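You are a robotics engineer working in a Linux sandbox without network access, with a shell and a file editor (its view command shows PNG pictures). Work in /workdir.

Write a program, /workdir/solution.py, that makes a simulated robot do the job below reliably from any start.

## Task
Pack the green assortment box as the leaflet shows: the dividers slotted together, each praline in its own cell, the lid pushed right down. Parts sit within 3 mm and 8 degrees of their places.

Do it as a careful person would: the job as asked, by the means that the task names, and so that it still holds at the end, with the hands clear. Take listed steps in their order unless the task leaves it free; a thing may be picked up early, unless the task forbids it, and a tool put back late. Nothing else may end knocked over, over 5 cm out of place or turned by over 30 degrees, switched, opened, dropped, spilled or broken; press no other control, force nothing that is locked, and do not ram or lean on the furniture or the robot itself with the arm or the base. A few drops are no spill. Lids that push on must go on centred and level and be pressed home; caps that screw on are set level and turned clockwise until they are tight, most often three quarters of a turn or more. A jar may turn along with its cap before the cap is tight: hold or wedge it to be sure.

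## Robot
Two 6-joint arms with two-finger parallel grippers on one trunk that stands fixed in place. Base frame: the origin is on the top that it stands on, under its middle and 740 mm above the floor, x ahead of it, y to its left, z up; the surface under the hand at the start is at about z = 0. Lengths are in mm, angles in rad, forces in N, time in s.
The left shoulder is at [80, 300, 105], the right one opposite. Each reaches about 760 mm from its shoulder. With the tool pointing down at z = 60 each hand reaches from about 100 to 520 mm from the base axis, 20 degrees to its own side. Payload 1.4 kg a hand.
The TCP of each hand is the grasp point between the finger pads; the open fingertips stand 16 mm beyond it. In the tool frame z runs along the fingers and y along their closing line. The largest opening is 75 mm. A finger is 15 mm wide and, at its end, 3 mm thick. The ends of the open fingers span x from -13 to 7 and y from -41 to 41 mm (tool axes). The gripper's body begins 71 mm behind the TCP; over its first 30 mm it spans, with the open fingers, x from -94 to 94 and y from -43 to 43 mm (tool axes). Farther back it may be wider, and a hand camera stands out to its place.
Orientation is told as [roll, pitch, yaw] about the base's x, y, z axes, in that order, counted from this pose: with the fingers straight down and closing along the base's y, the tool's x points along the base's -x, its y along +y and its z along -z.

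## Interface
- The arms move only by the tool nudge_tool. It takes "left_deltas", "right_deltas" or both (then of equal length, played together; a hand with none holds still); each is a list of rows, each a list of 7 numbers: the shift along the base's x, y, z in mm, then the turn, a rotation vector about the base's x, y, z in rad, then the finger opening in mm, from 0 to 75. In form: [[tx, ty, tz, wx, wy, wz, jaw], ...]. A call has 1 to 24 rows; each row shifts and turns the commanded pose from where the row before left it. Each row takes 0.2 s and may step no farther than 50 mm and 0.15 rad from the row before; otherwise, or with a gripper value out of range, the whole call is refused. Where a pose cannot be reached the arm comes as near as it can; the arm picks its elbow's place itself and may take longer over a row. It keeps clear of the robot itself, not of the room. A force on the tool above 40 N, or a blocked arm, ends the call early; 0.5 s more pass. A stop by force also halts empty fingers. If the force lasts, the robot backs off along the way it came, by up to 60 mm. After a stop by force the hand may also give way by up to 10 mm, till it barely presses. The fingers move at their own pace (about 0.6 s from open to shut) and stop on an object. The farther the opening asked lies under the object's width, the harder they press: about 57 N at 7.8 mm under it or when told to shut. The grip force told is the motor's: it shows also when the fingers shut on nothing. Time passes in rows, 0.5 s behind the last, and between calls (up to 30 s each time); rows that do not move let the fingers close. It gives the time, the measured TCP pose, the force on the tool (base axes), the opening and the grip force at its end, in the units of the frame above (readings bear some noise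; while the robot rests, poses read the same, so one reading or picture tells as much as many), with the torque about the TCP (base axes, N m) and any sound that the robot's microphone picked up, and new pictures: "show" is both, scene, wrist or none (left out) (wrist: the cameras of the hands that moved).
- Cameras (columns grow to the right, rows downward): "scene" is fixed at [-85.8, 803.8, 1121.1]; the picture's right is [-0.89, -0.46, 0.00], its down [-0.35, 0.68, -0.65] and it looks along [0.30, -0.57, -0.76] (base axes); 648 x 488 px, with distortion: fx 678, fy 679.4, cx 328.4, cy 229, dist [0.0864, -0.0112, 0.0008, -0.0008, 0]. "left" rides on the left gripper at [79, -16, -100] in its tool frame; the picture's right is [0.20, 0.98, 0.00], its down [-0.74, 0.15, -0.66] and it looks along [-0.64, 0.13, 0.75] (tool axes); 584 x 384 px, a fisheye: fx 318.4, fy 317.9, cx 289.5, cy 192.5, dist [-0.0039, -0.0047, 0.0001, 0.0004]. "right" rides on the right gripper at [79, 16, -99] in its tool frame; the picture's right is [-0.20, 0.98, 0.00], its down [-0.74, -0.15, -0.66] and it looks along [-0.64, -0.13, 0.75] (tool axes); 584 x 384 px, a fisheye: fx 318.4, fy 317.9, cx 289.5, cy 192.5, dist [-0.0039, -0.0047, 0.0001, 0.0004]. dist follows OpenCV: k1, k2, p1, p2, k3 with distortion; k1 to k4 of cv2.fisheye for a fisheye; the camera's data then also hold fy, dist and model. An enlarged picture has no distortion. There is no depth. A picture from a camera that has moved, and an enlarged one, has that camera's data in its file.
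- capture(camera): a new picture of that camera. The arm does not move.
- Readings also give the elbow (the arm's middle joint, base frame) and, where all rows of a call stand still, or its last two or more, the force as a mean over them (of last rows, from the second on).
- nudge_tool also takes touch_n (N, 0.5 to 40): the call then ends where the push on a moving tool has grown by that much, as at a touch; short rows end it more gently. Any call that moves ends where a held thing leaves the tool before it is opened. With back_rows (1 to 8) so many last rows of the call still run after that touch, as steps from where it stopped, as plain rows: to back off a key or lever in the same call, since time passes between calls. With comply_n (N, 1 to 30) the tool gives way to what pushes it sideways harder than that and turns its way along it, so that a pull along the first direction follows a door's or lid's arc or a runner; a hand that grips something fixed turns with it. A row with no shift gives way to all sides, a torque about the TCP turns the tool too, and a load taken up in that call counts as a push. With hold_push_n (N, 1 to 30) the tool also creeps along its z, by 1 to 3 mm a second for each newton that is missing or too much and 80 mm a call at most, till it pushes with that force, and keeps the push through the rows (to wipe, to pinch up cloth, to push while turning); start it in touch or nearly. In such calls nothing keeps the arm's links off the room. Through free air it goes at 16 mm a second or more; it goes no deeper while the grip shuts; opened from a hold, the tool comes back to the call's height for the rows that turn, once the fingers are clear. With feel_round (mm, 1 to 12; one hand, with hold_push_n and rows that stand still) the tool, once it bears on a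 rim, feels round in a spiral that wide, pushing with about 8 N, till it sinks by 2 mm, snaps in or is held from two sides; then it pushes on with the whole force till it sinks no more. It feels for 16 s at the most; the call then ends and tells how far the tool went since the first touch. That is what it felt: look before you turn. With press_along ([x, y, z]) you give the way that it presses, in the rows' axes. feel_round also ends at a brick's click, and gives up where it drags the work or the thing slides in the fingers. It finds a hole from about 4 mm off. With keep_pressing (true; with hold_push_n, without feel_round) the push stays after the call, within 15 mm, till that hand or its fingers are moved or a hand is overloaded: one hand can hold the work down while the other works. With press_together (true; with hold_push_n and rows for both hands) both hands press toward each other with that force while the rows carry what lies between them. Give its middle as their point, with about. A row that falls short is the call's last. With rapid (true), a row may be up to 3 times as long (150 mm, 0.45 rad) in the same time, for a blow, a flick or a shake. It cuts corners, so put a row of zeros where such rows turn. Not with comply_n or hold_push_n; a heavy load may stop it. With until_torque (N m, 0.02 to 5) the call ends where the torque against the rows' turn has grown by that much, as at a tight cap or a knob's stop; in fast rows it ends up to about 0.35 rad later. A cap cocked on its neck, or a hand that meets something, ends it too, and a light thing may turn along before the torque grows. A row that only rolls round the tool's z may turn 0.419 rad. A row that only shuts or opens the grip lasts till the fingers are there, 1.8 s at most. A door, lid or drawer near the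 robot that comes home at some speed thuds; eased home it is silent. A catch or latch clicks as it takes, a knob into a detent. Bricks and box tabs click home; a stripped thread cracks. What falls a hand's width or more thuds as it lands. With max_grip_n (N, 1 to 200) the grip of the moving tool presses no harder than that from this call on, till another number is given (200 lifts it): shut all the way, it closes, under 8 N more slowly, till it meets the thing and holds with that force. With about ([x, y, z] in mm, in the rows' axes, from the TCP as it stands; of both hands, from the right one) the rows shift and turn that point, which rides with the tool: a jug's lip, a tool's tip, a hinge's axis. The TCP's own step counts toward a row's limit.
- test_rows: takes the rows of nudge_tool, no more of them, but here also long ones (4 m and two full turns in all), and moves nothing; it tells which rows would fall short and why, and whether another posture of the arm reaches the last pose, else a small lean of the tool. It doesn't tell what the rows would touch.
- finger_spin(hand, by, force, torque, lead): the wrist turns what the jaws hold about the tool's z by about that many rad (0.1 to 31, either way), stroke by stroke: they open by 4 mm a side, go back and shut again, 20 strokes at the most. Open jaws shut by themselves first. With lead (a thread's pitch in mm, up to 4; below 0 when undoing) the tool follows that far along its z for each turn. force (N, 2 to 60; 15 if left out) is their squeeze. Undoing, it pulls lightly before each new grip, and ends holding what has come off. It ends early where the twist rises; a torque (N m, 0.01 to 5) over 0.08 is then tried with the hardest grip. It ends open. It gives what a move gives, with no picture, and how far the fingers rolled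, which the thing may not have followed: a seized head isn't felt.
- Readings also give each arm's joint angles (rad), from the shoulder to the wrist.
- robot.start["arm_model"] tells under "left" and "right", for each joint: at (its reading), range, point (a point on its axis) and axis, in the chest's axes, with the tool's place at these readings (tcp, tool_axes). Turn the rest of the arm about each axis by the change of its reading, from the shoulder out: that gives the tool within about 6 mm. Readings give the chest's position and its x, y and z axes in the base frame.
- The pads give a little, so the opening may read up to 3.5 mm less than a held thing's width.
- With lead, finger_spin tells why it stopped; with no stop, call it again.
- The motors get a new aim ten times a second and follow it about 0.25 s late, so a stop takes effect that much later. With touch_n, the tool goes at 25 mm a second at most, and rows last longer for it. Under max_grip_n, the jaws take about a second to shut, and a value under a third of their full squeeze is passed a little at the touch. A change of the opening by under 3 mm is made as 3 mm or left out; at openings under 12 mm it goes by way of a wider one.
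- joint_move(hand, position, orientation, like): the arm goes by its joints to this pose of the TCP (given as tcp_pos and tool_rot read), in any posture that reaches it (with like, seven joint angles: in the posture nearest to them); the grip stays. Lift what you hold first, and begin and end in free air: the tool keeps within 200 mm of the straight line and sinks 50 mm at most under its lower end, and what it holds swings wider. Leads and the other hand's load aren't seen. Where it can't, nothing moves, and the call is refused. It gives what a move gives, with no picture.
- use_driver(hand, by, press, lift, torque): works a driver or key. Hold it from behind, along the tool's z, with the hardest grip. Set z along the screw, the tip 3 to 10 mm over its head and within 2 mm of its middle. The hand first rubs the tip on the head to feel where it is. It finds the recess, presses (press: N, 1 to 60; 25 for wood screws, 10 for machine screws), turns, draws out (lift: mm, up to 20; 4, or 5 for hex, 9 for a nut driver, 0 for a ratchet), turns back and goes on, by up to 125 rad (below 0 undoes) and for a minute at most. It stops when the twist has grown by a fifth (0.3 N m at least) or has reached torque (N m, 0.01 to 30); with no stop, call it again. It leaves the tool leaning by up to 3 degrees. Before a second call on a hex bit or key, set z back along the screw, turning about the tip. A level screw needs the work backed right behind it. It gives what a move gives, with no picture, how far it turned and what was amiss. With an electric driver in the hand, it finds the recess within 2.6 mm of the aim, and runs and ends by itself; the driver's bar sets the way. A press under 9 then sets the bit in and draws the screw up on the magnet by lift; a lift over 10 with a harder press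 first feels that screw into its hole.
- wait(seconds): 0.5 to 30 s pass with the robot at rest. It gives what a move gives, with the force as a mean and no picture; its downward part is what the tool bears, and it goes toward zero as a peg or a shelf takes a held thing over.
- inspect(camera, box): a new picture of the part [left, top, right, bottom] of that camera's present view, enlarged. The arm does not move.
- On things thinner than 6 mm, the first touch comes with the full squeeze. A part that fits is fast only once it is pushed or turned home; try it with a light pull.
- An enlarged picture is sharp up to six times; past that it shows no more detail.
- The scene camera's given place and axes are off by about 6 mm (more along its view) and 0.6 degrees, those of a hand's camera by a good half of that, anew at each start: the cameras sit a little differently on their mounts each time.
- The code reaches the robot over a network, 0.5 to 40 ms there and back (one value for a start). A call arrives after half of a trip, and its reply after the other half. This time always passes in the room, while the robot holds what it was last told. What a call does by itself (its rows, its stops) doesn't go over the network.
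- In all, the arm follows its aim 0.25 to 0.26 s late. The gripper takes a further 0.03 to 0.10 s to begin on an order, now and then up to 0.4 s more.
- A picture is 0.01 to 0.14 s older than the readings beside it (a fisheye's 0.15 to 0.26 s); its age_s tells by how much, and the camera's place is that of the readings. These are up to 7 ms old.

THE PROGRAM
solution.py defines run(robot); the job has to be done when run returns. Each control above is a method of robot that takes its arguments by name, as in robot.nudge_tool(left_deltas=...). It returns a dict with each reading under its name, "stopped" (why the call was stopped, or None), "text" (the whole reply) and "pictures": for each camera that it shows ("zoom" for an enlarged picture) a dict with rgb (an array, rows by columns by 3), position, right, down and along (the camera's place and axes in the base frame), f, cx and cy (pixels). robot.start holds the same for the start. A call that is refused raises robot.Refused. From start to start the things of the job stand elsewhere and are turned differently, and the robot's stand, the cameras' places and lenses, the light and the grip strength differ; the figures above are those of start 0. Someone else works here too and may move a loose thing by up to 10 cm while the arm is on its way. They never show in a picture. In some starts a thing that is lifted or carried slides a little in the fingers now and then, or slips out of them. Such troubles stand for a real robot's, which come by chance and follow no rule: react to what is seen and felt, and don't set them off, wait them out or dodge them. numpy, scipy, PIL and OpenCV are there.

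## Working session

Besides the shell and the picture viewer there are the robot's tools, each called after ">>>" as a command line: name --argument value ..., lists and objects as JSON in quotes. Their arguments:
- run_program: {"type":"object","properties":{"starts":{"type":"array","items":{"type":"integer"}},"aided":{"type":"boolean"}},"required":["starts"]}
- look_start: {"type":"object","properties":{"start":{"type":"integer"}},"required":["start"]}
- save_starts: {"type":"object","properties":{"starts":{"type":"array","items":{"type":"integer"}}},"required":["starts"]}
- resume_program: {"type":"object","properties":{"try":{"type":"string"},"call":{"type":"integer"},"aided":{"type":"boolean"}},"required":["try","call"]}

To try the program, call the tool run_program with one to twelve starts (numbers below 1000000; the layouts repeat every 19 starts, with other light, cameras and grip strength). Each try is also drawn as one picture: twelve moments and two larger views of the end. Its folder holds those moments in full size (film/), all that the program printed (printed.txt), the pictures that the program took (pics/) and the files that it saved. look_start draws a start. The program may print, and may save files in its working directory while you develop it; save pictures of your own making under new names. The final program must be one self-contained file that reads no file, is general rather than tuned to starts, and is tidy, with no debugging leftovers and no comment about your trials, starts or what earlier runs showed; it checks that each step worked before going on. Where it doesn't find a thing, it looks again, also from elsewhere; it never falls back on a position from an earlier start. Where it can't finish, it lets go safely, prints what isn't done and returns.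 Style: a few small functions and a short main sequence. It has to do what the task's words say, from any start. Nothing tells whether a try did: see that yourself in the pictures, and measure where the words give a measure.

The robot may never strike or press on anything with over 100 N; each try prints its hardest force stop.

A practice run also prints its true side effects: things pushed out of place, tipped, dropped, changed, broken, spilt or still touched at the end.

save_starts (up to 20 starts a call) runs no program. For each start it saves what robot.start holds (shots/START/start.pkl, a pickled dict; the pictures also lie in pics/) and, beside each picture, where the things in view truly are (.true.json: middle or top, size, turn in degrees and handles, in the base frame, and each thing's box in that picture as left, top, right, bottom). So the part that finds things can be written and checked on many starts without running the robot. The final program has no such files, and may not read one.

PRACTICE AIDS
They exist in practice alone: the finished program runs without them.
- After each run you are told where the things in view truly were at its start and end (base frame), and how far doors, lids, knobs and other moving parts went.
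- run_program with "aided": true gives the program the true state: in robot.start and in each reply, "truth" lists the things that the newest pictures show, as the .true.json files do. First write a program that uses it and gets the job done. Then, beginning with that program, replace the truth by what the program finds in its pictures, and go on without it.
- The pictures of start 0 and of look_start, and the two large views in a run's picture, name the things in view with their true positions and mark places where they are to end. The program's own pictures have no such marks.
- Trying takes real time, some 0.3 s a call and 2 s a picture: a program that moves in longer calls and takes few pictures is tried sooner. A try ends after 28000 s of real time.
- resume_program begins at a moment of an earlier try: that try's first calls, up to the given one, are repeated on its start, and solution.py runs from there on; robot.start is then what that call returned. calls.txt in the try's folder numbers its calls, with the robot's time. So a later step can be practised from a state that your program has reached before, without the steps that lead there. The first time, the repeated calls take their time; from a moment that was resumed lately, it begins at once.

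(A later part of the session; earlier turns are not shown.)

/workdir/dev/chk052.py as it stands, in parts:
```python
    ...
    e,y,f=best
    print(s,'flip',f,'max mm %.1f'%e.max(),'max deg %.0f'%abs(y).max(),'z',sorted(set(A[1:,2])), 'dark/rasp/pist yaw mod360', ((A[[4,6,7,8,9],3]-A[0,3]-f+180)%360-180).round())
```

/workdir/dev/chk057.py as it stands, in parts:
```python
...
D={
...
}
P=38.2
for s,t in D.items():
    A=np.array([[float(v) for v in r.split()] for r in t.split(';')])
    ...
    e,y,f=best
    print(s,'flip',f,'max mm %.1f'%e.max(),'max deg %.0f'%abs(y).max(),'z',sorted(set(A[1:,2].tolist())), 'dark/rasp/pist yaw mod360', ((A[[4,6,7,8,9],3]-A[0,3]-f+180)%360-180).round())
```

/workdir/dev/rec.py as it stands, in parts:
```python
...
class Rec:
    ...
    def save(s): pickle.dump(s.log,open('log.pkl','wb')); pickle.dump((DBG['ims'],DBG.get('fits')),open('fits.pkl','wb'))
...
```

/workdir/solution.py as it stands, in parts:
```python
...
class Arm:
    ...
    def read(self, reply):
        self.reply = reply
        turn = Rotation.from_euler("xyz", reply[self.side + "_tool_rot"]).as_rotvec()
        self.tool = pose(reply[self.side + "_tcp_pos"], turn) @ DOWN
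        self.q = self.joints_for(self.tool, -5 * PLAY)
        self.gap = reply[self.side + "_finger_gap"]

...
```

>>> run_program --starts '[147,148,149,150,151,152,153,154,155,156,157,158]'

```text
start 147: the program ran to its end; ended at 779 s after 741 calls; force stops 0; side effects: none; picture: runs/057_start147/film.png
truly, at the start (base frame, mm): assortment box middle [227.0, 57.0, 11.0], turned 171.0 degrees; long divider middle [296.0, 286.0, 14.0], turned -70.0 degrees; short divider middle [221.0, 259.0, 14.0], turned -70.0 degrees; short divider middle [259.0, 272.0, 14.0], turned -70.0 degrees; dark praline middle [338.0, -241.0, 16.0], turned -63.0 degrees; white praline middle [273.0, -181.0, 16.0], turned -131.0 degrees; raspberry praline middle [338.0, -301.0, 16.0], turned -46.0 degrees; pistachio praline middle [272.0, -301.0, 16.0], turned -97.0 degrees; orange praline middle [339.0, -181.0, 16.0], turned -80.0 degrees; violet praline middle [273.0, -241.0, 16.0], turned -114.0 degrees; assortment box lid middle [354.0, 306.0, 35.0], turned -70.0 degrees; divider rack middle [292.0, 284.0, 5.0], turned -70.0 degrees; praline tray middle [305.0, -241.0, 4.0], turned -91.0 degrees; leaflet middle [544.0, -122.0, 133.0], turned -82.0 degrees
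truly, at the end (base frame, mm): assortment box middle [227.0, 56.0, 11.0], turned 172.0 degrees; long divider middle [227.0, 56.0, 13.0], turned -8.0 degrees; short divider middle [246.0, 53.0, 13.0], turned -98.0 degrees; short divider middle [208.0, 59.0, 13.0], turned -99.0 degrees; dark praline middle [191.0, 80.0, 16.0], turned -7.0 degrees; white praline middle [230.0, 75.0, 16.0], turned 171.0 degrees; raspberry praline middle [266.0, 70.0, 16.0], turned -8.0 degrees; pistachio praline middle [187.0, 43.0, 16.0], turned 171.0 degrees; orange praline middle [223.0, 38.0, 16.0], turned 172.0 degrees; violet praline middle [262.0, 30.0, 16.0], turned 173.0 degrees; assortment box lid middle [226.0, 56.0, 29.0], turned -8.0 degrees; divider rack middle [293.0, 284.0, 5.0], turned -70.0 degrees; praline tray middle [305.0, -241.0, 4.0], turned -91.0 degrees; leaflet middle [544.0, -122.0, 133.0], turned -82.0 degrees
Done: the box is packed and closed.

start 148: the program ran to its end; ended at 764 s after 725 calls; force stops 0; side effects: none; picture: runs/057_start148/film.png
truly, at the start (base frame, mm): assortment box middle [258.0, 35.0, 11.0], turned 5.0 degrees; long divider middle [306.0, 239.0, 14.0], turned -101.0 degrees; short divider middle [227.0, 254.0, 14.0], turned -101.0 degrees; short divider middle [266.0, 246.0, 14.0], turned -101.0 degrees; dark praline middle [339.0, -245.0, 16.0], turned -62.0 degrees; white praline middle [273.0, -185.0, 16.0], turned -130.0 degrees; raspberry praline middle [339.0, -305.0, 16.0], turned -45.0 degrees; pistachio praline middle [273.0, -305.0, 16.0], turned -96.0 degrees; orange praline middle [339.0, -185.0, 16.0], turned -79.0 degrees; violet praline middle [273.0, -245.0, 16.0], turned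 -113.0 degrees; assortment box lid middle [390.0, 200.0, 35.0], turned 67.0 degrees; divider rack middle [301.0, 240.0, 5.0], turned -101.0 degrees; praline tray middle [306.0, -245.0, 4.0], turned -90.0 degrees; leaflet middle [569.0, -39.0, 133.0], turned -90.0 degrees
truly, at the end (base frame, mm): assortment box middle [259.0, 36.0, 11.0], turned 5.0 degrees; long divider middle [259.0, 36.0, 13.0], turned 5.0 degrees; short divider middle [240.0, 34.0, 13.0], turned -85.0 degrees; short divider middle [278.0, 38.0, 13.0], turned -85.0 degrees; dark praline middle [218.0, 52.0, 16.0], turned 6.0 degrees; white praline middle [257.0, 56.0, 16.0], turned -176.0 degrees; raspberry praline middle [295.0, 58.0, 16.0], turned 5.0 degrees; pistachio praline middle [224.0, 13.0, 16.0], turned -175.0 degrees; orange praline middle [261.0, 17.0, 16.0], turned -175.0 degrees; violet praline middle [299.0, 20.0, 16.0], turned -174.0 degrees; assortment box lid middle [259.0, 36.0, 29.0], turned 5.0 degrees; divider rack middle [304.0, 240.0, 5.0], turned -101.0 degrees; praline tray middle [306.0, -245.0, 4.0], turned -90.0 degrees; leaflet middle [569.0, -39.0, 133.0], turned -90.0 degrees
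Done: the box is packed and closed.

start 149: the program ran to its end; ended at 825 s after 711 calls; force stops 0; side effects: none; picture: runs/057_start149/film.png
truly, at the start (base frame, mm): assortment box middle [305.0, 144.0, 11.0], turned -19.0 degrees; long divider middle [291.0, 386.0, 14.0], turned -79.0 degrees; short divider middle [213.0, 370.0, 14.0], turned -79.0 degrees; short divider middle [252.0, 378.0, 14.0], turned -79.0 degrees; dark praline middle [339.0, -145.0, 16.0], turned -62.0 degrees; white praline middle [273.0, -85.0, 16.0], turned -130.0 degrees; raspberry praline middle [339.0, -205.0, 16.0], turned -45.0 degrees; pistachio praline middle [273.0, -205.0, 16.0], turned -96.0 degrees; orange praline middle [339.0, -85.0, 16.0], turned -79.0 degrees; violet praline middle [273.0, -145.0, 16.0], turned -113.0 degrees; assortment box lid middle [351.0, 398.0, 35.0], turned -79.0 degrees; divider rack middle [286.0, 385.0, 5.0], turned -79.0 degrees; praline tray middle [306.0, -145.0, 4.0], turned -90.0 degrees; leaflet middle [573.0, 101.0, 133.0], turned -97.0 degrees
truly, at the end (base frame, mm): assortment box middle [205.0, 31.0, 11.0], turned -19.0 degrees; long divider middle [205.0, 31.0, 13.0], turned 161.0 degrees; short divider middle [222.0, 25.0, 13.0], turned 71.0 degrees; short divider middle [186.0, 38.0, 13.0], turned 71.0 degrees; dark praline middle [235.0, 0.0, 16.0], turned 161.0 degrees; white praline middle [199.0, 14.0, 16.0], turned 161.0 degrees; raspberry praline middle [164.0, 25.0, 16.0], turned 160.0 degrees; pistachio praline middle [248.0, 38.0, 16.0], turned 161.0 degrees; orange praline middle [211.0, 49.0, 16.0], turned 159.0 degrees; violet praline middle [176.0, 61.0, 16.0], turned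 -18.0 degrees; assortment box lid middle [205.0, 32.0, 29.0], turned 161.0 degrees; divider rack middle [286.0, 385.0, 5.0], turned -79.0 degrees; praline tray middle [306.0, -145.0, 4.0], turned -90.0 degrees; leaflet middle [573.0, 101.0, 133.0], turned -97.0 degrees
Trying the orange praline again, since the orange praline no longer lies as it did.
Trying the lid again, since the fingers hold nothing.
Done: the box is packed and closed.

start 150: the program ran to its end; ended at 795 s after 732 calls; force stops 0; side effects: none; picture: runs/057_start150/film.png
truly, at the start (base frame, mm): assortment box middle [218.0, 38.0, 11.0], turned -129.0 degrees; long divider middle [296.0, 260.0, 14.0], turned -114.0 degrees; short divider middle [223.0, 293.0, 14.0], turned -114.0 degrees; short divider middle [260.0, 277.0, 14.0], turned -114.0 degrees; dark praline middle [335.0, -254.0, 16.0], turned -64.0 degrees; white praline middle [271.0, -192.0, 16.0], turned -132.0 degrees; raspberry praline middle [332.0, -314.0, 16.0], turned -47.0 degrees; pistachio praline middle [267.0, -312.0, 16.0], turned -98.0 degrees; orange praline middle [337.0, -195.0, 16.0], turned -81.0 degrees; violet praline middle [269.0, -252.0, 16.0], turned -115.0 degrees; assortment box lid middle [352.0, 235.0, 35.0], turned -114.0 degrees; divider rack middle [292.0, 262.0, 5.0], turned -114.0 degrees; praline tray middle [302.0, -253.0, 4.0], turned -92.0 degrees; leaflet middle [557.0, -84.0, 133.0], turned -93.0 degrees
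truly, at the end (base frame, mm): assortment box middle [219.0, 38.0, 11.0], turned -129.0 degrees; long divider middle [219.0, 39.0, 13.0], turned 51.0 degrees; short divider middle [207.0, 24.0, 13.0], turned 141.0 degrees; short divider middle [231.0, 53.0, 13.0], turned 141.0 degrees; dark praline middle [180.0, 21.0, 16.0], turned 51.0 degrees; white praline middle [204.0, 49.0, 16.0], turned -129.0 degrees; raspberry praline middle [228.0, 80.0, 16.0], turned 52.0 degrees; pistachio praline middle [210.0, -4.0, 16.0], turned -129.0 degrees; orange praline middle [234.0, 26.0, 16.0], turned -128.0 degrees; violet praline middle [259.0, 56.0, 16.0], turned -129.0 degrees; assortment box lid middle [220.0, 38.0, 29.0], turned 51.0 degrees; divider rack middle [293.0, 262.0, 5.0], turned -114.0 degrees; praline tray middle [302.0, -253.0, 4.0], turned -92.0 degrees; leaflet middle [557.0, -84.0, 133.0], turned -93.0 degrees
Done: the box is packed and closed.

start 151: the program ran to its end; ended at 904 s after 809 calls; force stops 0; side effects: none; picture: runs/057_start151/film.png
truly, at the start (base frame, mm): assortment box middle [292.0, -5.0, 11.0], turned -129.0 degrees; long divider middle [295.0, 292.0, 14.0], turned -96.0 degrees; short divider middle [215.0, 301.0, 14.0], turned -96.0 degrees; short divider middle [255.0, 296.0, 14.0], turned -96.0 degrees; dark praline middle [339.0, -245.0, 16.0], turned -62.0 degrees; white praline middle [273.0, -185.0, 16.0], turned -130.0 degrees; raspberry praline middle [339.0, -305.0, 16.0], turned -45.0 degrees; pistachio praline middle [273.0, -305.0, 16.0], turned -96.0 degrees; orange praline middle [339.0, -185.0, 16.0], turned -79.0 degrees; violet praline middle [273.0, -245.0, 16.0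], turned -113.0 degrees; assortment box lid middle [401.0, 371.0, 30.0], turned 144.0 degrees; divider rack middle [290.0, 293.0, 5.0], turned -96.0 degrees; praline tray middle [306.0, -245.0, 4.0], turned -90.0 degrees; leaflet middle [521.0, -62.0, 133.0], turned -85.0 degrees
truly, at the end (base frame, mm): assortment box middle [211.0, -12.0, 11.0], turned -129.0 degrees; long divider middle [211.0, -11.0, 13.0], turned 51.0 degrees; short divider middle [199.0, -26.0, 13.0], turned 141.0 degrees; short divider middle [222.0, 4.0, 13.0], turned 141.0 degrees; dark praline middle [173.0, -31.0, 16.0], turned 52.0 degrees; white praline middle [197.0, 0.0, 16.0], turned -129.0 degrees; raspberry praline middle [219.0, 31.0, 16.0], turned 53.0 degrees; pistachio praline middle [202.0, -53.0, 16.0], turned -130.0 degrees; orange praline middle [225.0, -24.0, 16.0], turned -127.0 degrees; violet praline middle [249.0, 6.0, 16.0], turned -128.0 degrees; assortment box lid middle [211.0, -11.0, 29.0], turned 51.0 degrees; divider rack middle [290.0, 292.0, 5.0], turned -96.0 degrees; praline tray middle [306.0, -245.0, 4.0], turned -90.0 degrees; leaflet middle [521.0, -62.0, 133.0], turned -85.0 degrees
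Done: the box is packed and closed.

start 152: the program ran to its end; ended at 870 s after 756 calls; force stops 0; side effects: none; picture: runs/057_start152/film.png
truly, at the start (base frame, mm): assortment box middle [309.0, -24.0, 11.0], turned -22.0 degrees; long divider middle [286.0, 320.0, 14.0], turned -85.0 degrees; short divider middle [206.0, 313.0, 14.0], turned -85.0 degrees; short divider middle [246.0, 316.0, 14.0], turned -85.0 degrees; dark praline middle [339.0, -233.0, 16.0], turned -62.0 degrees; white praline middle [273.0, -173.0, 16.0], turned -130.0 degrees; raspberry praline middle [338.0, -293.0, 16.0], turned -45.0 degrees; pistachio praline middle [272.0, -293.0, 16.0], turned -96.0 degrees; orange praline middle [339.0, -173.0, 16.0], turned -79.0 degrees; violet praline middle [273.0, -233.0, 16.0], turned -113.0 degrees; assortment box lid middle [366.0, 378.0, 33.0], turned 8.0 degrees; praline tray middle [306.0, -233.0, 4.0], turned -90.0 degrees; divider rack middle [281.0, 319.0, 5.0], turned -85.0 degrees; leaflet middle [569.0, -24.0, 133.0], turned -100.0 degrees
truly, at the end (base frame, mm): assortment box middle [202.0, -25.0, 11.0], turned -22.0 degrees; long divider middle [202.0, -25.0, 13.0], turned 159.0 degrees; short divider middle [220.0, -32.0, 13.0], turned 68.0 degrees; short divider middle [185.0, -19.0, 13.0], turned 69.0 degrees; dark praline middle [231.0, -58.0, 16.0], turned -21.0 degrees; white praline middle [195.0, -43.0, 16.0], turned 155.0 degrees; raspberry praline middle [159.0, -30.0, 16.0], turned 157.0 degrees; pistachio praline middle [244.0, -21.0, 16.0], turned 156.0 degrees; orange praline middle [209.0, -7.0, 16.0], turned 157.0 degrees; violet praline middle [174.0, 7.0, 16.0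], turned -21.0 degrees; assortment box lid middle [202.0, -26.0, 29.0], turned -22.0 degrees; divider rack middle [282.0, 319.0, 5.0], turned -85.0 degrees; praline tray middle [306.0, -233.0, 4.0], turned -90.0 degrees; leaflet middle [569.0, -24.0, 133.0], turned -100.0 degrees
Done: the box is packed and closed.

start 153: the program ran to its end; ended at 788 s after 687 calls; force stops 0; side effects: none; picture: runs/057_start153/film.png
truly, at the start (base frame, mm): assortment box middle [268.0, 1.0, 11.0], turned 126.0 degrees; long divider middle [311.0, 286.0, 14.0], turned -106.0 degrees; short divider middle [234.0, 308.0, 14.0], turned -106.0 degrees; short divider middle [273.0, 297.0, 14.0], turned -106.0 degrees; dark praline middle [327.0, -233.0, 16.0], turned -72.0 degrees; white praline middle [272.0, -163.0, 16.0], turned -140.0 degrees; raspberry praline middle [316.0, -292.0, 16.0], turned -55.0 degrees; pistachio praline middle [251.0, -281.0, 16.0], turned -106.0 degrees; orange praline middle [337.0, -174.0, 16.0], turned -89.0 degrees; violet praline middle [262.0, -222.0, 16.0], turned -123.0 degrees; assortment box lid middle [425.0, 353.0, 32.0], turned 76.0 degrees; divider rack middle [306.0, 287.0, 5.0], turned -106.0 degrees; praline tray middle [294.0, -227.0, 4.0], turned -100.0 degrees; leaflet middle [546.0, -66.0, 133.0], turned -82.0 degrees
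truly, at the end (base frame, mm): assortment box middle [269.0, 3.0, 11.0], turned 126.0 degrees; long divider middle [270.0, 3.0, 13.0], turned 126.0 degrees; short divider middle [281.0, -12.0, 13.0], turned 36.0 degrees; short divider middle [259.0, 19.0, 13.0], turned 36.0 degrees; dark praline middle [277.0, -39.0, 16.0], turned 126.0 degrees; white praline middle [254.0, -8.0, 16.0], turned -54.0 degrees; raspberry praline middle [232.0, 23.0, 16.0], turned 127.0 degrees; pistachio praline middle [308.0, -17.0, 16.0], turned -54.0 degrees; orange praline middle [285.0, 14.0, 16.0], turned -54.0 degrees; violet praline middle [262.0, 46.0, 16.0], turned -54.0 degrees; assortment box lid middle [270.0, 3.0, 29.0], turned -54.0 degrees; divider rack middle [304.0, 288.0, 5.0], turned -106.0 degrees; praline tray middle [294.0, -227.0, 4.0], turned -100.0 degrees; leaflet middle [546.0, -66.0, 133.0], turned -82.0 degrees
Done: the box is packed and closed.

start 154: the program ran to its end; ended at 860 s after 715 calls; force stops 0; side effects: none; picture: runs/057_start154/film.png
truly, at the start (base frame, mm): assortment box middle [243.0, -128.0, 11.0], turned -69.0 degrees; long divider middle [261.0, 175.0, 14.0], turned -94.0 degrees; short divider middle [181.0, 180.0, 14.0], turned -94.0 degrees; short divider middle [221.0, 177.0, 14.0], turned -94.0 degrees; dark praline middle [289.0, -335.0, 16.0], turned -61.0 degrees; white praline middle [222.0, -276.0, 16.0], turned -129.0 degrees; raspberry praline middle [290.0, -395.0, 16.0], turned -44.0 degrees; pistachio praline middle [224.0, -396.0, 16.0], turned -95.0 degrees; orange praline middle [288.0, -275.0, 16.0], turned -78.0 degrees; violet praline middle [224.0, -336.0, 16.0],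 turned -112.0 degrees; assortment box lid middle [340.0, 111.0, 33.0], turned -103.0 degrees; praline tray middle [256.0, -335.0, 4.0], turned -89.0 degrees; leaflet middle [522.0, -119.0, 133.0], turned -86.0 degrees; divider rack middle [256.0, 175.0, 5.0], turned -94.0 degrees
truly, at the end (base frame, mm): assortment box middle [204.0, -38.0, 11.0], turned -68.0 degrees; long divider middle [204.0, -38.0, 13.0], turned -68.0 degrees; short divider middle [211.0, -55.0, 13.0], turned 22.0 degrees; short divider middle [197.0, -20.0, 13.0], turned 22.0 degrees; dark praline middle [200.0, -81.0, 16.0], turned 112.0 degrees; white praline middle [185.0, -45.0, 16.0], turned -71.0 degrees; raspberry praline middle [172.0, -9.0, 16.0], turned 110.0 degrees; pistachio praline middle [235.0, -66.0, 16.0], turned 111.0 degrees; orange praline middle [222.0, -33.0, 16.0], turned 112.0 degrees; violet praline middle [208.0, 4.0, 16.0], turned -68.0 degrees; assortment box lid middle [203.0, -38.0, 29.0], turned -68.0 degrees; praline tray middle [256.0, -335.0, 4.0], turned -89.0 degrees; divider rack middle [256.0, 175.0, 5.0], turned -94.0 degrees; leaflet middle [522.0, -119.0, 133.0], turned -86.0 degrees
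Done: the box is packed and closed.

start 155: the program ran to its end; ended at 782 s after 726 calls; force stops 0; side effects: none; picture: runs/057_start155/film.png
truly, at the start (base frame, mm): assortment box middle [278.0, -2.0, 11.0], turned -70.0 degrees; long divider middle [283.0, 239.0, 14.0], turned -73.0 degrees; short divider middle [206.0, 217.0, 14.0], turned -73.0 degrees; short divider middle [245.0, 228.0, 14.0], turned -73.0 degrees; dark praline middle [333.0, -239.0, 16.0], turned -68.0 degrees; white praline middle [273.0, -173.0, 16.0], turned -136.0 degrees; raspberry praline middle [327.0, -299.0, 16.0], turned -51.0 degrees; pistachio praline middle [261.0, -293.0, 16.0], turned -102.0 degrees; orange praline middle [339.0, -180.0, 16.0], turned -85.0 degrees; violet praline middle [268.0, -233.0, 16.0], turned -119.0 degrees; assortment box lid middle [342.0, 257.0, 35.0], turned -73.0 degrees; praline tray middle [300.0, -236.0, 4.0], turned -96.0 degrees; divider rack middle [278.0, 238.0, 5.0], turned -73.0 degrees; leaflet middle [524.0, -21.0, 133.0], turned -90.0 degrees
truly, at the end (base frame, mm): assortment box middle [278.0, -1.0, 11.0], turned -69.0 degrees; long divider middle [277.0, -1.0, 13.0], turned -69.0 degrees; short divider middle [284.0, -19.0, 13.0], turned 20.0 degrees; short divider middle [271.0, 17.0, 13.0], turned 20.0 degrees; dark praline middle [274.0, -43.0, 16.0], turned 111.0 degrees; white praline middle [260.0, -9.0, 16.0], turned -71.0 degrees; raspberry praline middle [246.0, 27.0, 16.0], turned 110.0 degrees; pistachio praline middle [308.0, -32.0, 16.0], turned -71.0 degrees; orange praline middle [294.0, 5.0, 16.0], turned -69.0 degrees; violet praline middle [284.0, 40.0, 16.0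], turned -69.0 degrees; assortment box lid middle [277.0, -1.0, 29.0], turned -69.0 degrees; divider rack middle [277.0, 237.0, 5.0], turned -73.0 degrees; praline tray middle [300.0, -236.0, 4.0], turned -96.0 degrees; leaflet middle [524.0, -21.0, 133.0], turned -90.0 degrees
Done: the box is packed and closed.

start 156: the program ran to its end; ended at 860 s after 793 calls; force stops 0; side effects: none; picture: runs/057_start156/film.png
truly, at the start (base frame, mm): assortment box middle [229.0, -77.0, 11.0], turned -7.0 degrees; long divider middle [311.0, 195.0, 14.0], turned -90.0 degrees; short divider middle [231.0, 195.0, 14.0], turned -90.0 degrees; short divider middle [271.0, 195.0, 14.0], turned -90.0 degrees; dark praline middle [339.0, -295.0, 16.0], turned -62.0 degrees; white praline middle [273.0, -235.0, 16.0], turned -130.0 degrees; raspberry praline middle [339.0, -355.0, 16.0], turned -45.0 degrees; pistachio praline middle [273.0, -355.0, 16.0], turned -96.0 degrees; orange praline middle [339.0, -235.0, 16.0], turned -79.0 degrees; violet praline middle [273.0, -295.0, 16.0], turned -113.0 degrees; assortment box lid middle [372.0, 195.0, 35.0], turned -90.0 degrees; praline tray middle [306.0, -295.0, 4.0], turned -90.0 degrees; divider rack middle [306.0, 195.0, 5.0], turned -90.0 degrees; leaflet middle [557.0, -134.0, 133.0], turned -78.0 degrees
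truly, at the end (base frame, mm): assortment box middle [206.0, -28.0, 11.0], turned -6.0 degrees; long divider middle [207.0, -28.0, 13.0], turned -6.0 degrees; short divider middle [226.0, -30.0, 13.0], turned -96.0 degrees; short divider middle [188.0, -26.0, 13.0], turned -96.0 degrees; dark praline middle [170.0, -5.0, 16.0], turned -5.0 degrees; white praline middle [208.0, -10.0, 16.0], turned 173.0 degrees; raspberry praline middle [245.0, -13.0, 16.0], turned -9.0 degrees; pistachio praline middle [164.0, -43.0, 16.0], turned -7.0 degrees; orange praline middle [204.0, -47.0, 16.0], turned 174.0 degrees; violet praline middle [242.0, -52.0, 16.0], turned 174.0 degrees; assortment box lid middle [207.0, -28.0, 29.0], turned -6.0 degrees; praline tray middle [306.0, -295.0, 4.0], turned -90.0 degrees; divider rack middle [307.0, 195.0, 5.0], turned -90.0 degrees; leaflet middle [557.0, -134.0, 133.0], turned -78.0 degrees
Done: the box is packed and closed.

start 157: the program ran to its end; ended at 879 s after 746 calls; force stops 0; side effects: none; picture: runs/057_start157/film.png
truly, at the start (base frame, mm): assortment box middle [296.0, 121.0, 11.0], turned -51.0 degrees; long divider middle [290.0, 355.0, 14.0], turned -99.0 degrees; short divider middle [211.0, 368.0, 14.0], turned -99.0 degrees; short divider middle [250.0, 362.0, 14.0], turned -99.0 degrees; dark praline middle [339.0, -145.0, 16.0], turned -62.0 degrees; white praline middle [273.0, -85.0, 16.0], turned -130.0 degrees; raspberry praline middle [339.0, -205.0, 16.0], turned -45.0 degrees; pistachio praline middle [273.0, -205.0, 16.0], turned -96.0 degrees; orange praline middle [339.0, -85.0, 16.0], turned -79.0 degrees; violet praline middle [273.0, -145.0, 16.0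], turned -113.0 degrees; assortment box lid middle [396.0, 395.0, 33.0], turned -3.0 degrees; divider rack middle [285.0, 356.0, 5.0], turned -99.0 degrees; praline tray middle [306.0, -145.0, 4.0], turned -90.0 degrees; leaflet middle [531.0, 11.0, 133.0], turned -96.0 degrees
truly, at the end (base frame, mm): assortment box middle [208.0, 44.0, 11.0], turned -50.0 degrees; long divider middle [207.0, 45.0, 13.0], turned 130.0 degrees; short divider middle [220.0, 30.0, 13.0], turned 40.0 degrees; short divider middle [195.0, 59.0, 13.0], turned 40.0 degrees; dark praline middle [217.0, 2.0, 16.0], turned 131.0 degrees; white praline middle [194.0, 31.0, 16.0], turned -50.0 degrees; raspberry praline middle [169.0, 61.0, 16.0], turned 129.0 degrees; pistachio praline middle [248.0, 26.0, 16.0], turned -50.0 degrees; orange praline middle [224.0, 58.0, 16.0], turned -50.0 degrees; violet praline middle [198.0, 86.0, 16.0], turned -49.0 degrees; assortment box lid middle [208.0, 44.0, 29.0], turned -50.0 degrees; divider rack middle [286.0, 356.0, 5.0], turned -99.0 degrees; praline tray middle [306.0, -145.0, 4.0], turned -90.0 degrees; leaflet middle [531.0, 11.0, 133.0], turned -96.0 degrees
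Trying the long divider again, since the box no longer lies as it did.
Done: the box is packed and closed.

start 158: the program ran to its end; ended at 878 s after 752 calls; force stops 0; side effects: none; picture: runs/057_start158/film.png
truly, at the start (base frame, mm): assortment box middle [319.0, 54.0, 11.0], turned 150.0 degrees; long divider middle [280.0, 304.0, 14.0], turned -118.0 degrees; short divider middle [210.0, 342.0, 14.0], turned -118.0 degrees; short divider middle [245.0, 323.0, 14.0], turned -118.0 degrees; dark praline middle [340.0, -174.0, 16.0], turned -64.0 degrees; white praline middle [276.0, -112.0, 16.0], turned -132.0 degrees; raspberry praline middle [338.0, -234.0, 16.0], turned -47.0 degrees; pistachio praline middle [272.0, -232.0, 16.0], turned -98.0 degrees; orange praline middle [342.0, -114.0, 16.0], turned -81.0 degrees; violet praline middle [274.0, -172.0, 16.0], turned -115.0 degrees; assortment box lid middle [334.0, 275.0, 35.0], turned -118.0 degrees; divider rack middle [276.0, 306.0, 5.0], turned -118.0 degrees; praline tray middle [307.0, -173.0, 4.0], turned -92.0 degrees; leaflet middle [552.0, 120.0, 133.0], turned -96.0 degrees
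truly, at the end (base frame, mm): assortment box middle [204.0, 39.0, 11.0], turned 149.0 degrees; long divider middle [204.0, 40.0, 13.0], turned 149.0 degrees; short divider middle [187.0, 49.0, 13.0], turned 59.0 degrees; short divider middle [220.0, 30.0, 13.0], turned 59.0 degrees; dark praline middle [228.0, 4.0, 16.0], turned 149.0 degrees; white praline middle [194.0, 23.0, 16.0], turned -30.0 degrees; raspberry praline middle [161.0, 43.0, 16.0], turned 148.0 degrees; pistachio praline middle [248.0, 36.0, 16.0], turned -31.0 degrees; orange praline middle [214.0, 57.0, 16.0], turned -30.0 degrees; violet praline middle [181.0, 75.0, 16.0], turned -29.0 degrees; assortment box lid middle [204.0, 40.0, 29.0], turned 149.0 degrees; divider rack middle [274.0, 307.0, 5.0], turned -118.0 degrees; praline tray middle [307.0, -173.0, 4.0], turned -92.0 degrees; leaflet middle [552.0, 120.0, 133.0], turned -96.0 degrees
Done: the box is packed and closed.
```

```bash
cd /workdir; cmp solution.py runs/057_start147/solution.py && echo "solution.py is the file that ran"; python3 - <<'EOF'
s=open('dev/chk052.py').read()
a=s.index('D={'); b=s.index('P=38.2')
D='''D={
147:"227 56 11 172;227 56 13 -8;246 53 13 -98;208 59 13 -99;191 80 16 -7;230 75 16 171;266 70 16 -8;187 43 16 171;223 38 16 172;262 30 16 173;226 56 29 -8",
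148:"259 36 11 5;259 36 13 5;240 34 13 -85;278 38 13 -85;218 52 16 6;257 56 16 -176;295 58 16 5;224 13 16 -175;261 17 16 -175;299 20 16 -174;259 36 29 5",
149:"205 31 11 -19;205 31 13 161;222 25 13 71;186 38 13 71;235 0 16 161;199 14 16 161;164 25 16 160;248 38 16 161;211 49 16 159;176 61 16 -18;205 32 29 161",
150:"219 38 11 -129;219 39 13 51;207 24 13 141;231 53 13 141;180 21 16 51;204 49 16 -129;228 80 16 52;210 -4 16 -129;234 26 16 -128;259 56 16 -129;220 38 29 51",
151:"211 -12 11 -129;211 -11 13 51;199 -26 13 141;222 4 13 141;173 -31 16 52;197 0 16 -129;219 31 16 53;202 -53 16 -130;225 -24 16 -127;249 6 16 -128;211 -11 29 51",
152:"202 -25 11 -22;202 -25 13 159;220 -32 13 68;185 -19 13 69;231 -58 16 -21;195 -43 16 155;159 -30 16 157;244 -21 16 156;209 -7 16 157;174 7 16 -21;202 -26 29 -22",
153:"269 3 11 126;270 3 13 126;281 -12 13 36;259 19 13 36;277 -39 16 126;254 -8 16 -54;232 23 16 127;308 -17 16 -54;285 14 16 -54;262 46 16 -54;270 3 29 -54",
154:"204 -38 11 -68;204 -38 13 -68;211 -55 13 22;197 -20 13 22;200 -81 16 112;185 -45 16 -71;172 -9 16 110;235 -66 16 111;222 -33 16 112;208 4 16 -68;203 -38 29 -68",
155:"278 -1 11 -69;277 -1 13 -69;284 -19 13 20;271 17 13 20;274 -43 16 111;260 -9 16 -71;246 27 16 110;308 -32 16 -71;294 5 16 -69;284 40 16 -69;277 -1 29 -69",
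156:"206 -28 11 -6;207 -28 13 -6;226 -30 13 -96;188 -26 13 -96;170 -5 16 -5;208 -10 16 173;245 -13 16 -9;164 -43 16 -7;204 -47 16 174;242 -52 16 174;207 -28 29 -6",
157:"208 44 11 -50;207 45 13 130;220 30 13 40;195 59 13 40;217 2 16 131;194 31 16 -50;169 61 16 129;248 26 16 -50;224 58 16 -50;198 86 16 -49;208 44 29 -50",
158:"204 39 11 149;204 40 13 149;187 49 13 59;220 30 13 59;228 4 16 149;194 23 16 -30;161 43 16 148;248 36 16 -31;214 57 16 -30;181 75 16 -29;204 40 29 149",
}
'''
open('dev/chk057.py','w').write(s[:a]+D+s[b:].replace("sorted(set(A[1:,2]))","sorted(set(A[1:,2].tolist()))"))
EOF
python3 dev/chk057.py | cut -c1-70
python3 - <<'EOF'
import glob,os
from PIL import Image,ImageDraw
S=Image.new('RGB',(6*270,4*300))
for n,s in enumerate(range(147,159)):
    P=sorted(glob.glob(f'/workdir/runs/057_start{s}/pics/*.png'),key=lambda f:int(os.path.basename(f).split('_')[0]))
    lastR=max(i for i,f in enumerate(P) if f.endswith('_right.png'))
    full=[f for f in P[lastR+1:lastR+2]]+[P[-1]]
    for k,f in enumerate(full):
        im=Image.open(f).convert('RGB'); im.thumbnail((270,300))
        x,y=(n%6)*270,((n//6)*2+k)*300
        S.paste(im,(x,y)); ImageDraw.Draw(S).text((x+3,y+3),f'{s} {os.path.basename(f)}',fill=(255,255,0))
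S.save('/workdir/tmp/a.png')
EOF
```

```text
solution.py is the file that ran
147 flip 180 max mm 1.8 max deg 1 z [13.0, 16.0, 29.0] dark/rasp/pist 
148 flip 0 max mm 1.5 max deg 1 z [13.0, 16.0, 29.0] dark/rasp/pist ya
149 flip 180 max mm 1.5 max deg 2 z [13.0, 16.0, 29.0] dark/rasp/pist 
150 flip 180 max mm 1.2 max deg 1 z [13.0, 16.0, 29.0] dark/rasp/pist 
151 flip 180 max mm 1.8 max deg 2 z [13.0, 16.0, 29.0] dark/rasp/pist 
152 flip 180 max mm 1.7 max deg 3 z [13.0, 16.0, 29.0] dark/rasp/pist 
153 flip 0 max mm 1.3 max deg 1 z [13.0, 16.0, 29.0] dark/rasp/pist ya
154 flip 180 max mm 2.2 max deg 3 z [13.0, 16.0, 29.0] dark/rasp/pist 
155 flip 180 max mm 2.7 max deg 2 z [13.0, 16.0, 29.0] dark/rasp/pist 
156 flip 0 max mm 2.0 max deg 3 z [13.0, 16.0, 29.0] dark/rasp/pist ya
157 flip 180 max mm 2.2 max deg 1 z [13.0, 16.0, 29.0] dark/rasp/pist 
158 flip 0 max mm 1.6 max deg 2 z [13.0, 16.0, 29.0] dark/rasp/pist ya
```

View /workdir/tmp/a.png

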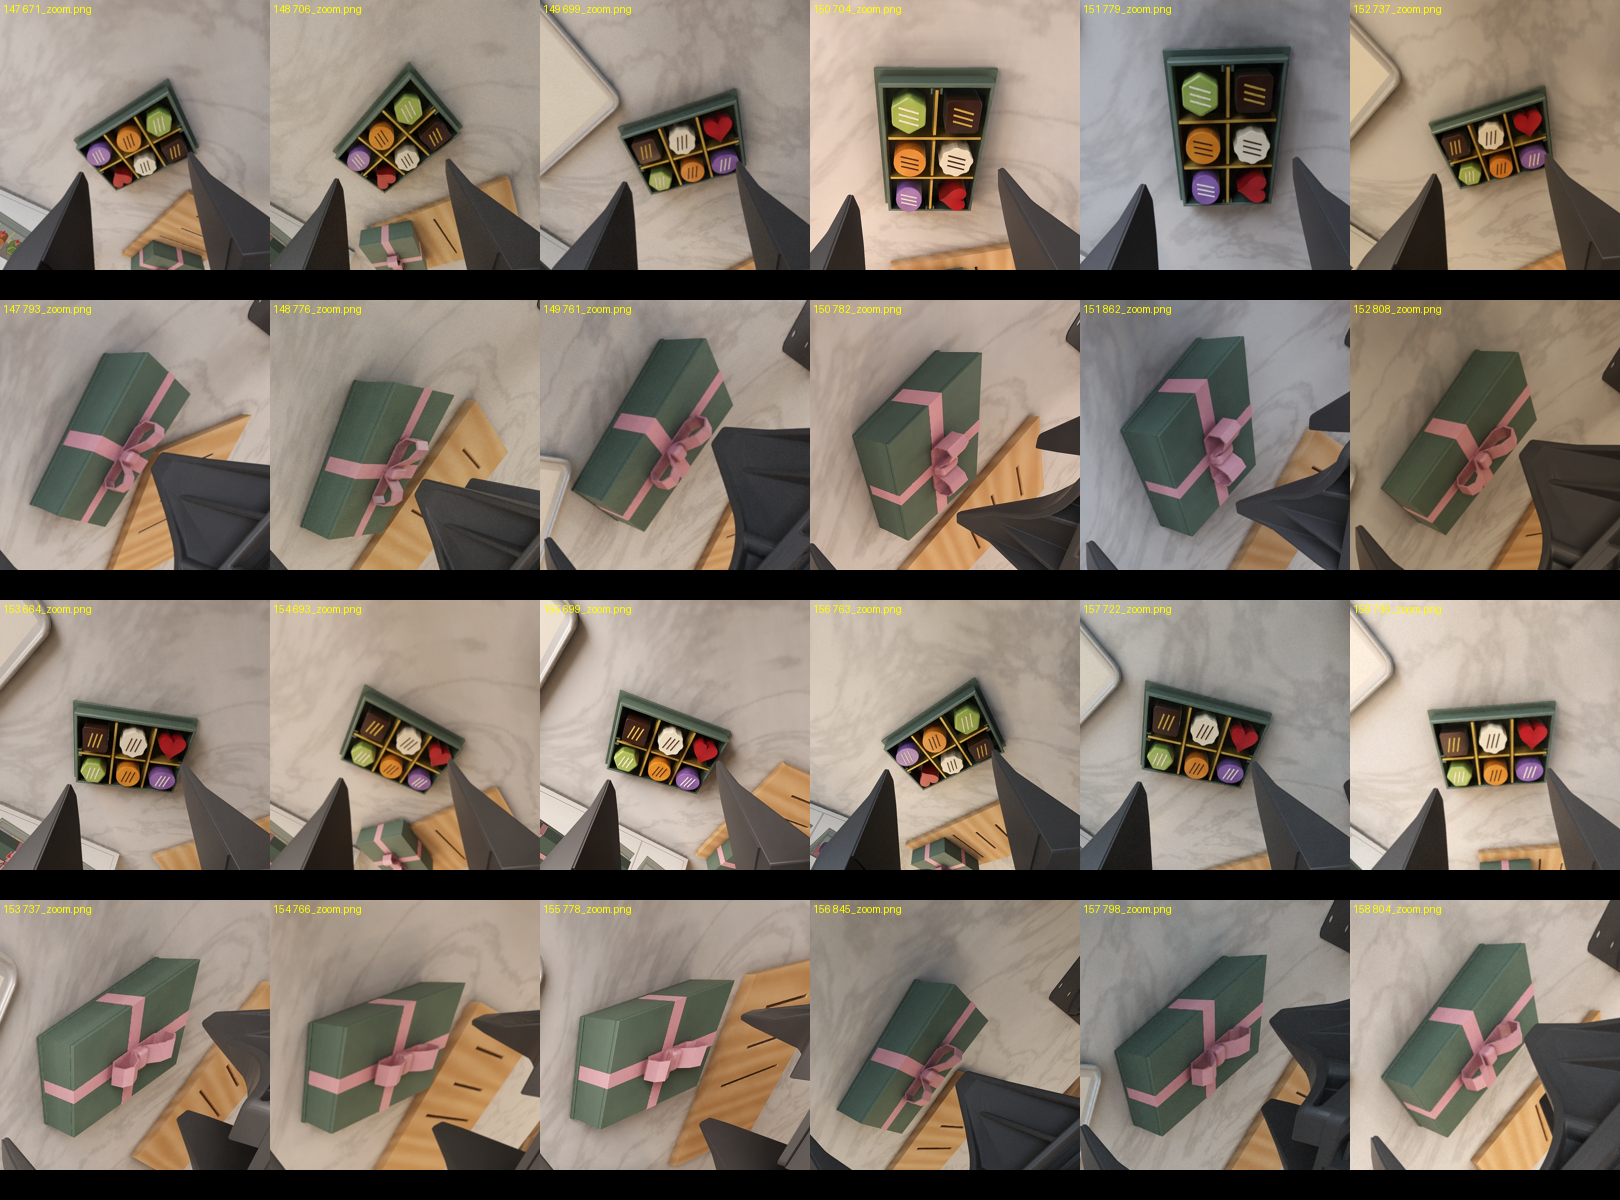

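```bash
cd /workdir; sed -n 1,22p solution.py; echo ---; grep -n -i -E "open\(|pickle|truth|\.load\(|note\(|debug|todo:|start [0-9]|trial|imwrite|\.save\(" solution.py; echo "--- prints"; grep -n "print(" solution.py | cut -c1-110; python3 - <<'EOF'
import ast,re
src=open('/workdir/solution.py').read(); t=ast.parse(src)
names=[n.name for n in ast.walk(t) if isinstance(n,(ast.FunctionDef,ast.ClassDef))]
names+=[(a.asname or a.name) for n in t.body if isinstance(n,(ast.Import,ast.ImportFrom)) for a in n.names]
names+=[x.id for n in t.body if isinstance(n,ast.Assign) for g in n.targets for x in ast.walk(g) if isinstance(x,ast.Name)]
print('unused:',[n for n in set(names) if len(re.findall(r'\b'+n+r'\b',src))<2 and n!='__init__'])
EOF
cmp solution.py runs/057_start158/solution.py && echo same; cp solution.py tmp/final_057.py
```

```text
"""Packs the assortment box: three dividers, six pralines, the lid.

The arms' readings are too coarse for these fits, so every move is closed through the hand cameras: the known
shape of each thing is fitted to the edges in the pictures. One hand carries a part while the other watches the
box from the side, and the part is lowered in stages, each one checked in both pictures.
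"""
import copy
from contextlib import suppress
from dataclasses import dataclass, field

import cv2
import numpy as np
from numpy.linalg import inv, norm
from scipy.optimize import lsq_linear
from scipy.spatial import ConvexHull
from scipy.spatial.transform import Rotation


# ---------------------------------------------------------------- poses

def pose(position=(0, 0, 0), turn=(0, 0, 0)):
    """4 x 4 pose from a position and a rotation vector."""
---
1113:        while todo:
--- prints
1085:            print(f"Trying the {part.name} again, since {setback}.")
1117:        print("Done: the box is packed and closed.")
1120:        print(f"Stopped, since {trouble}. Not done: {', '.join(missing)}.")
unused: ['run']
same
```

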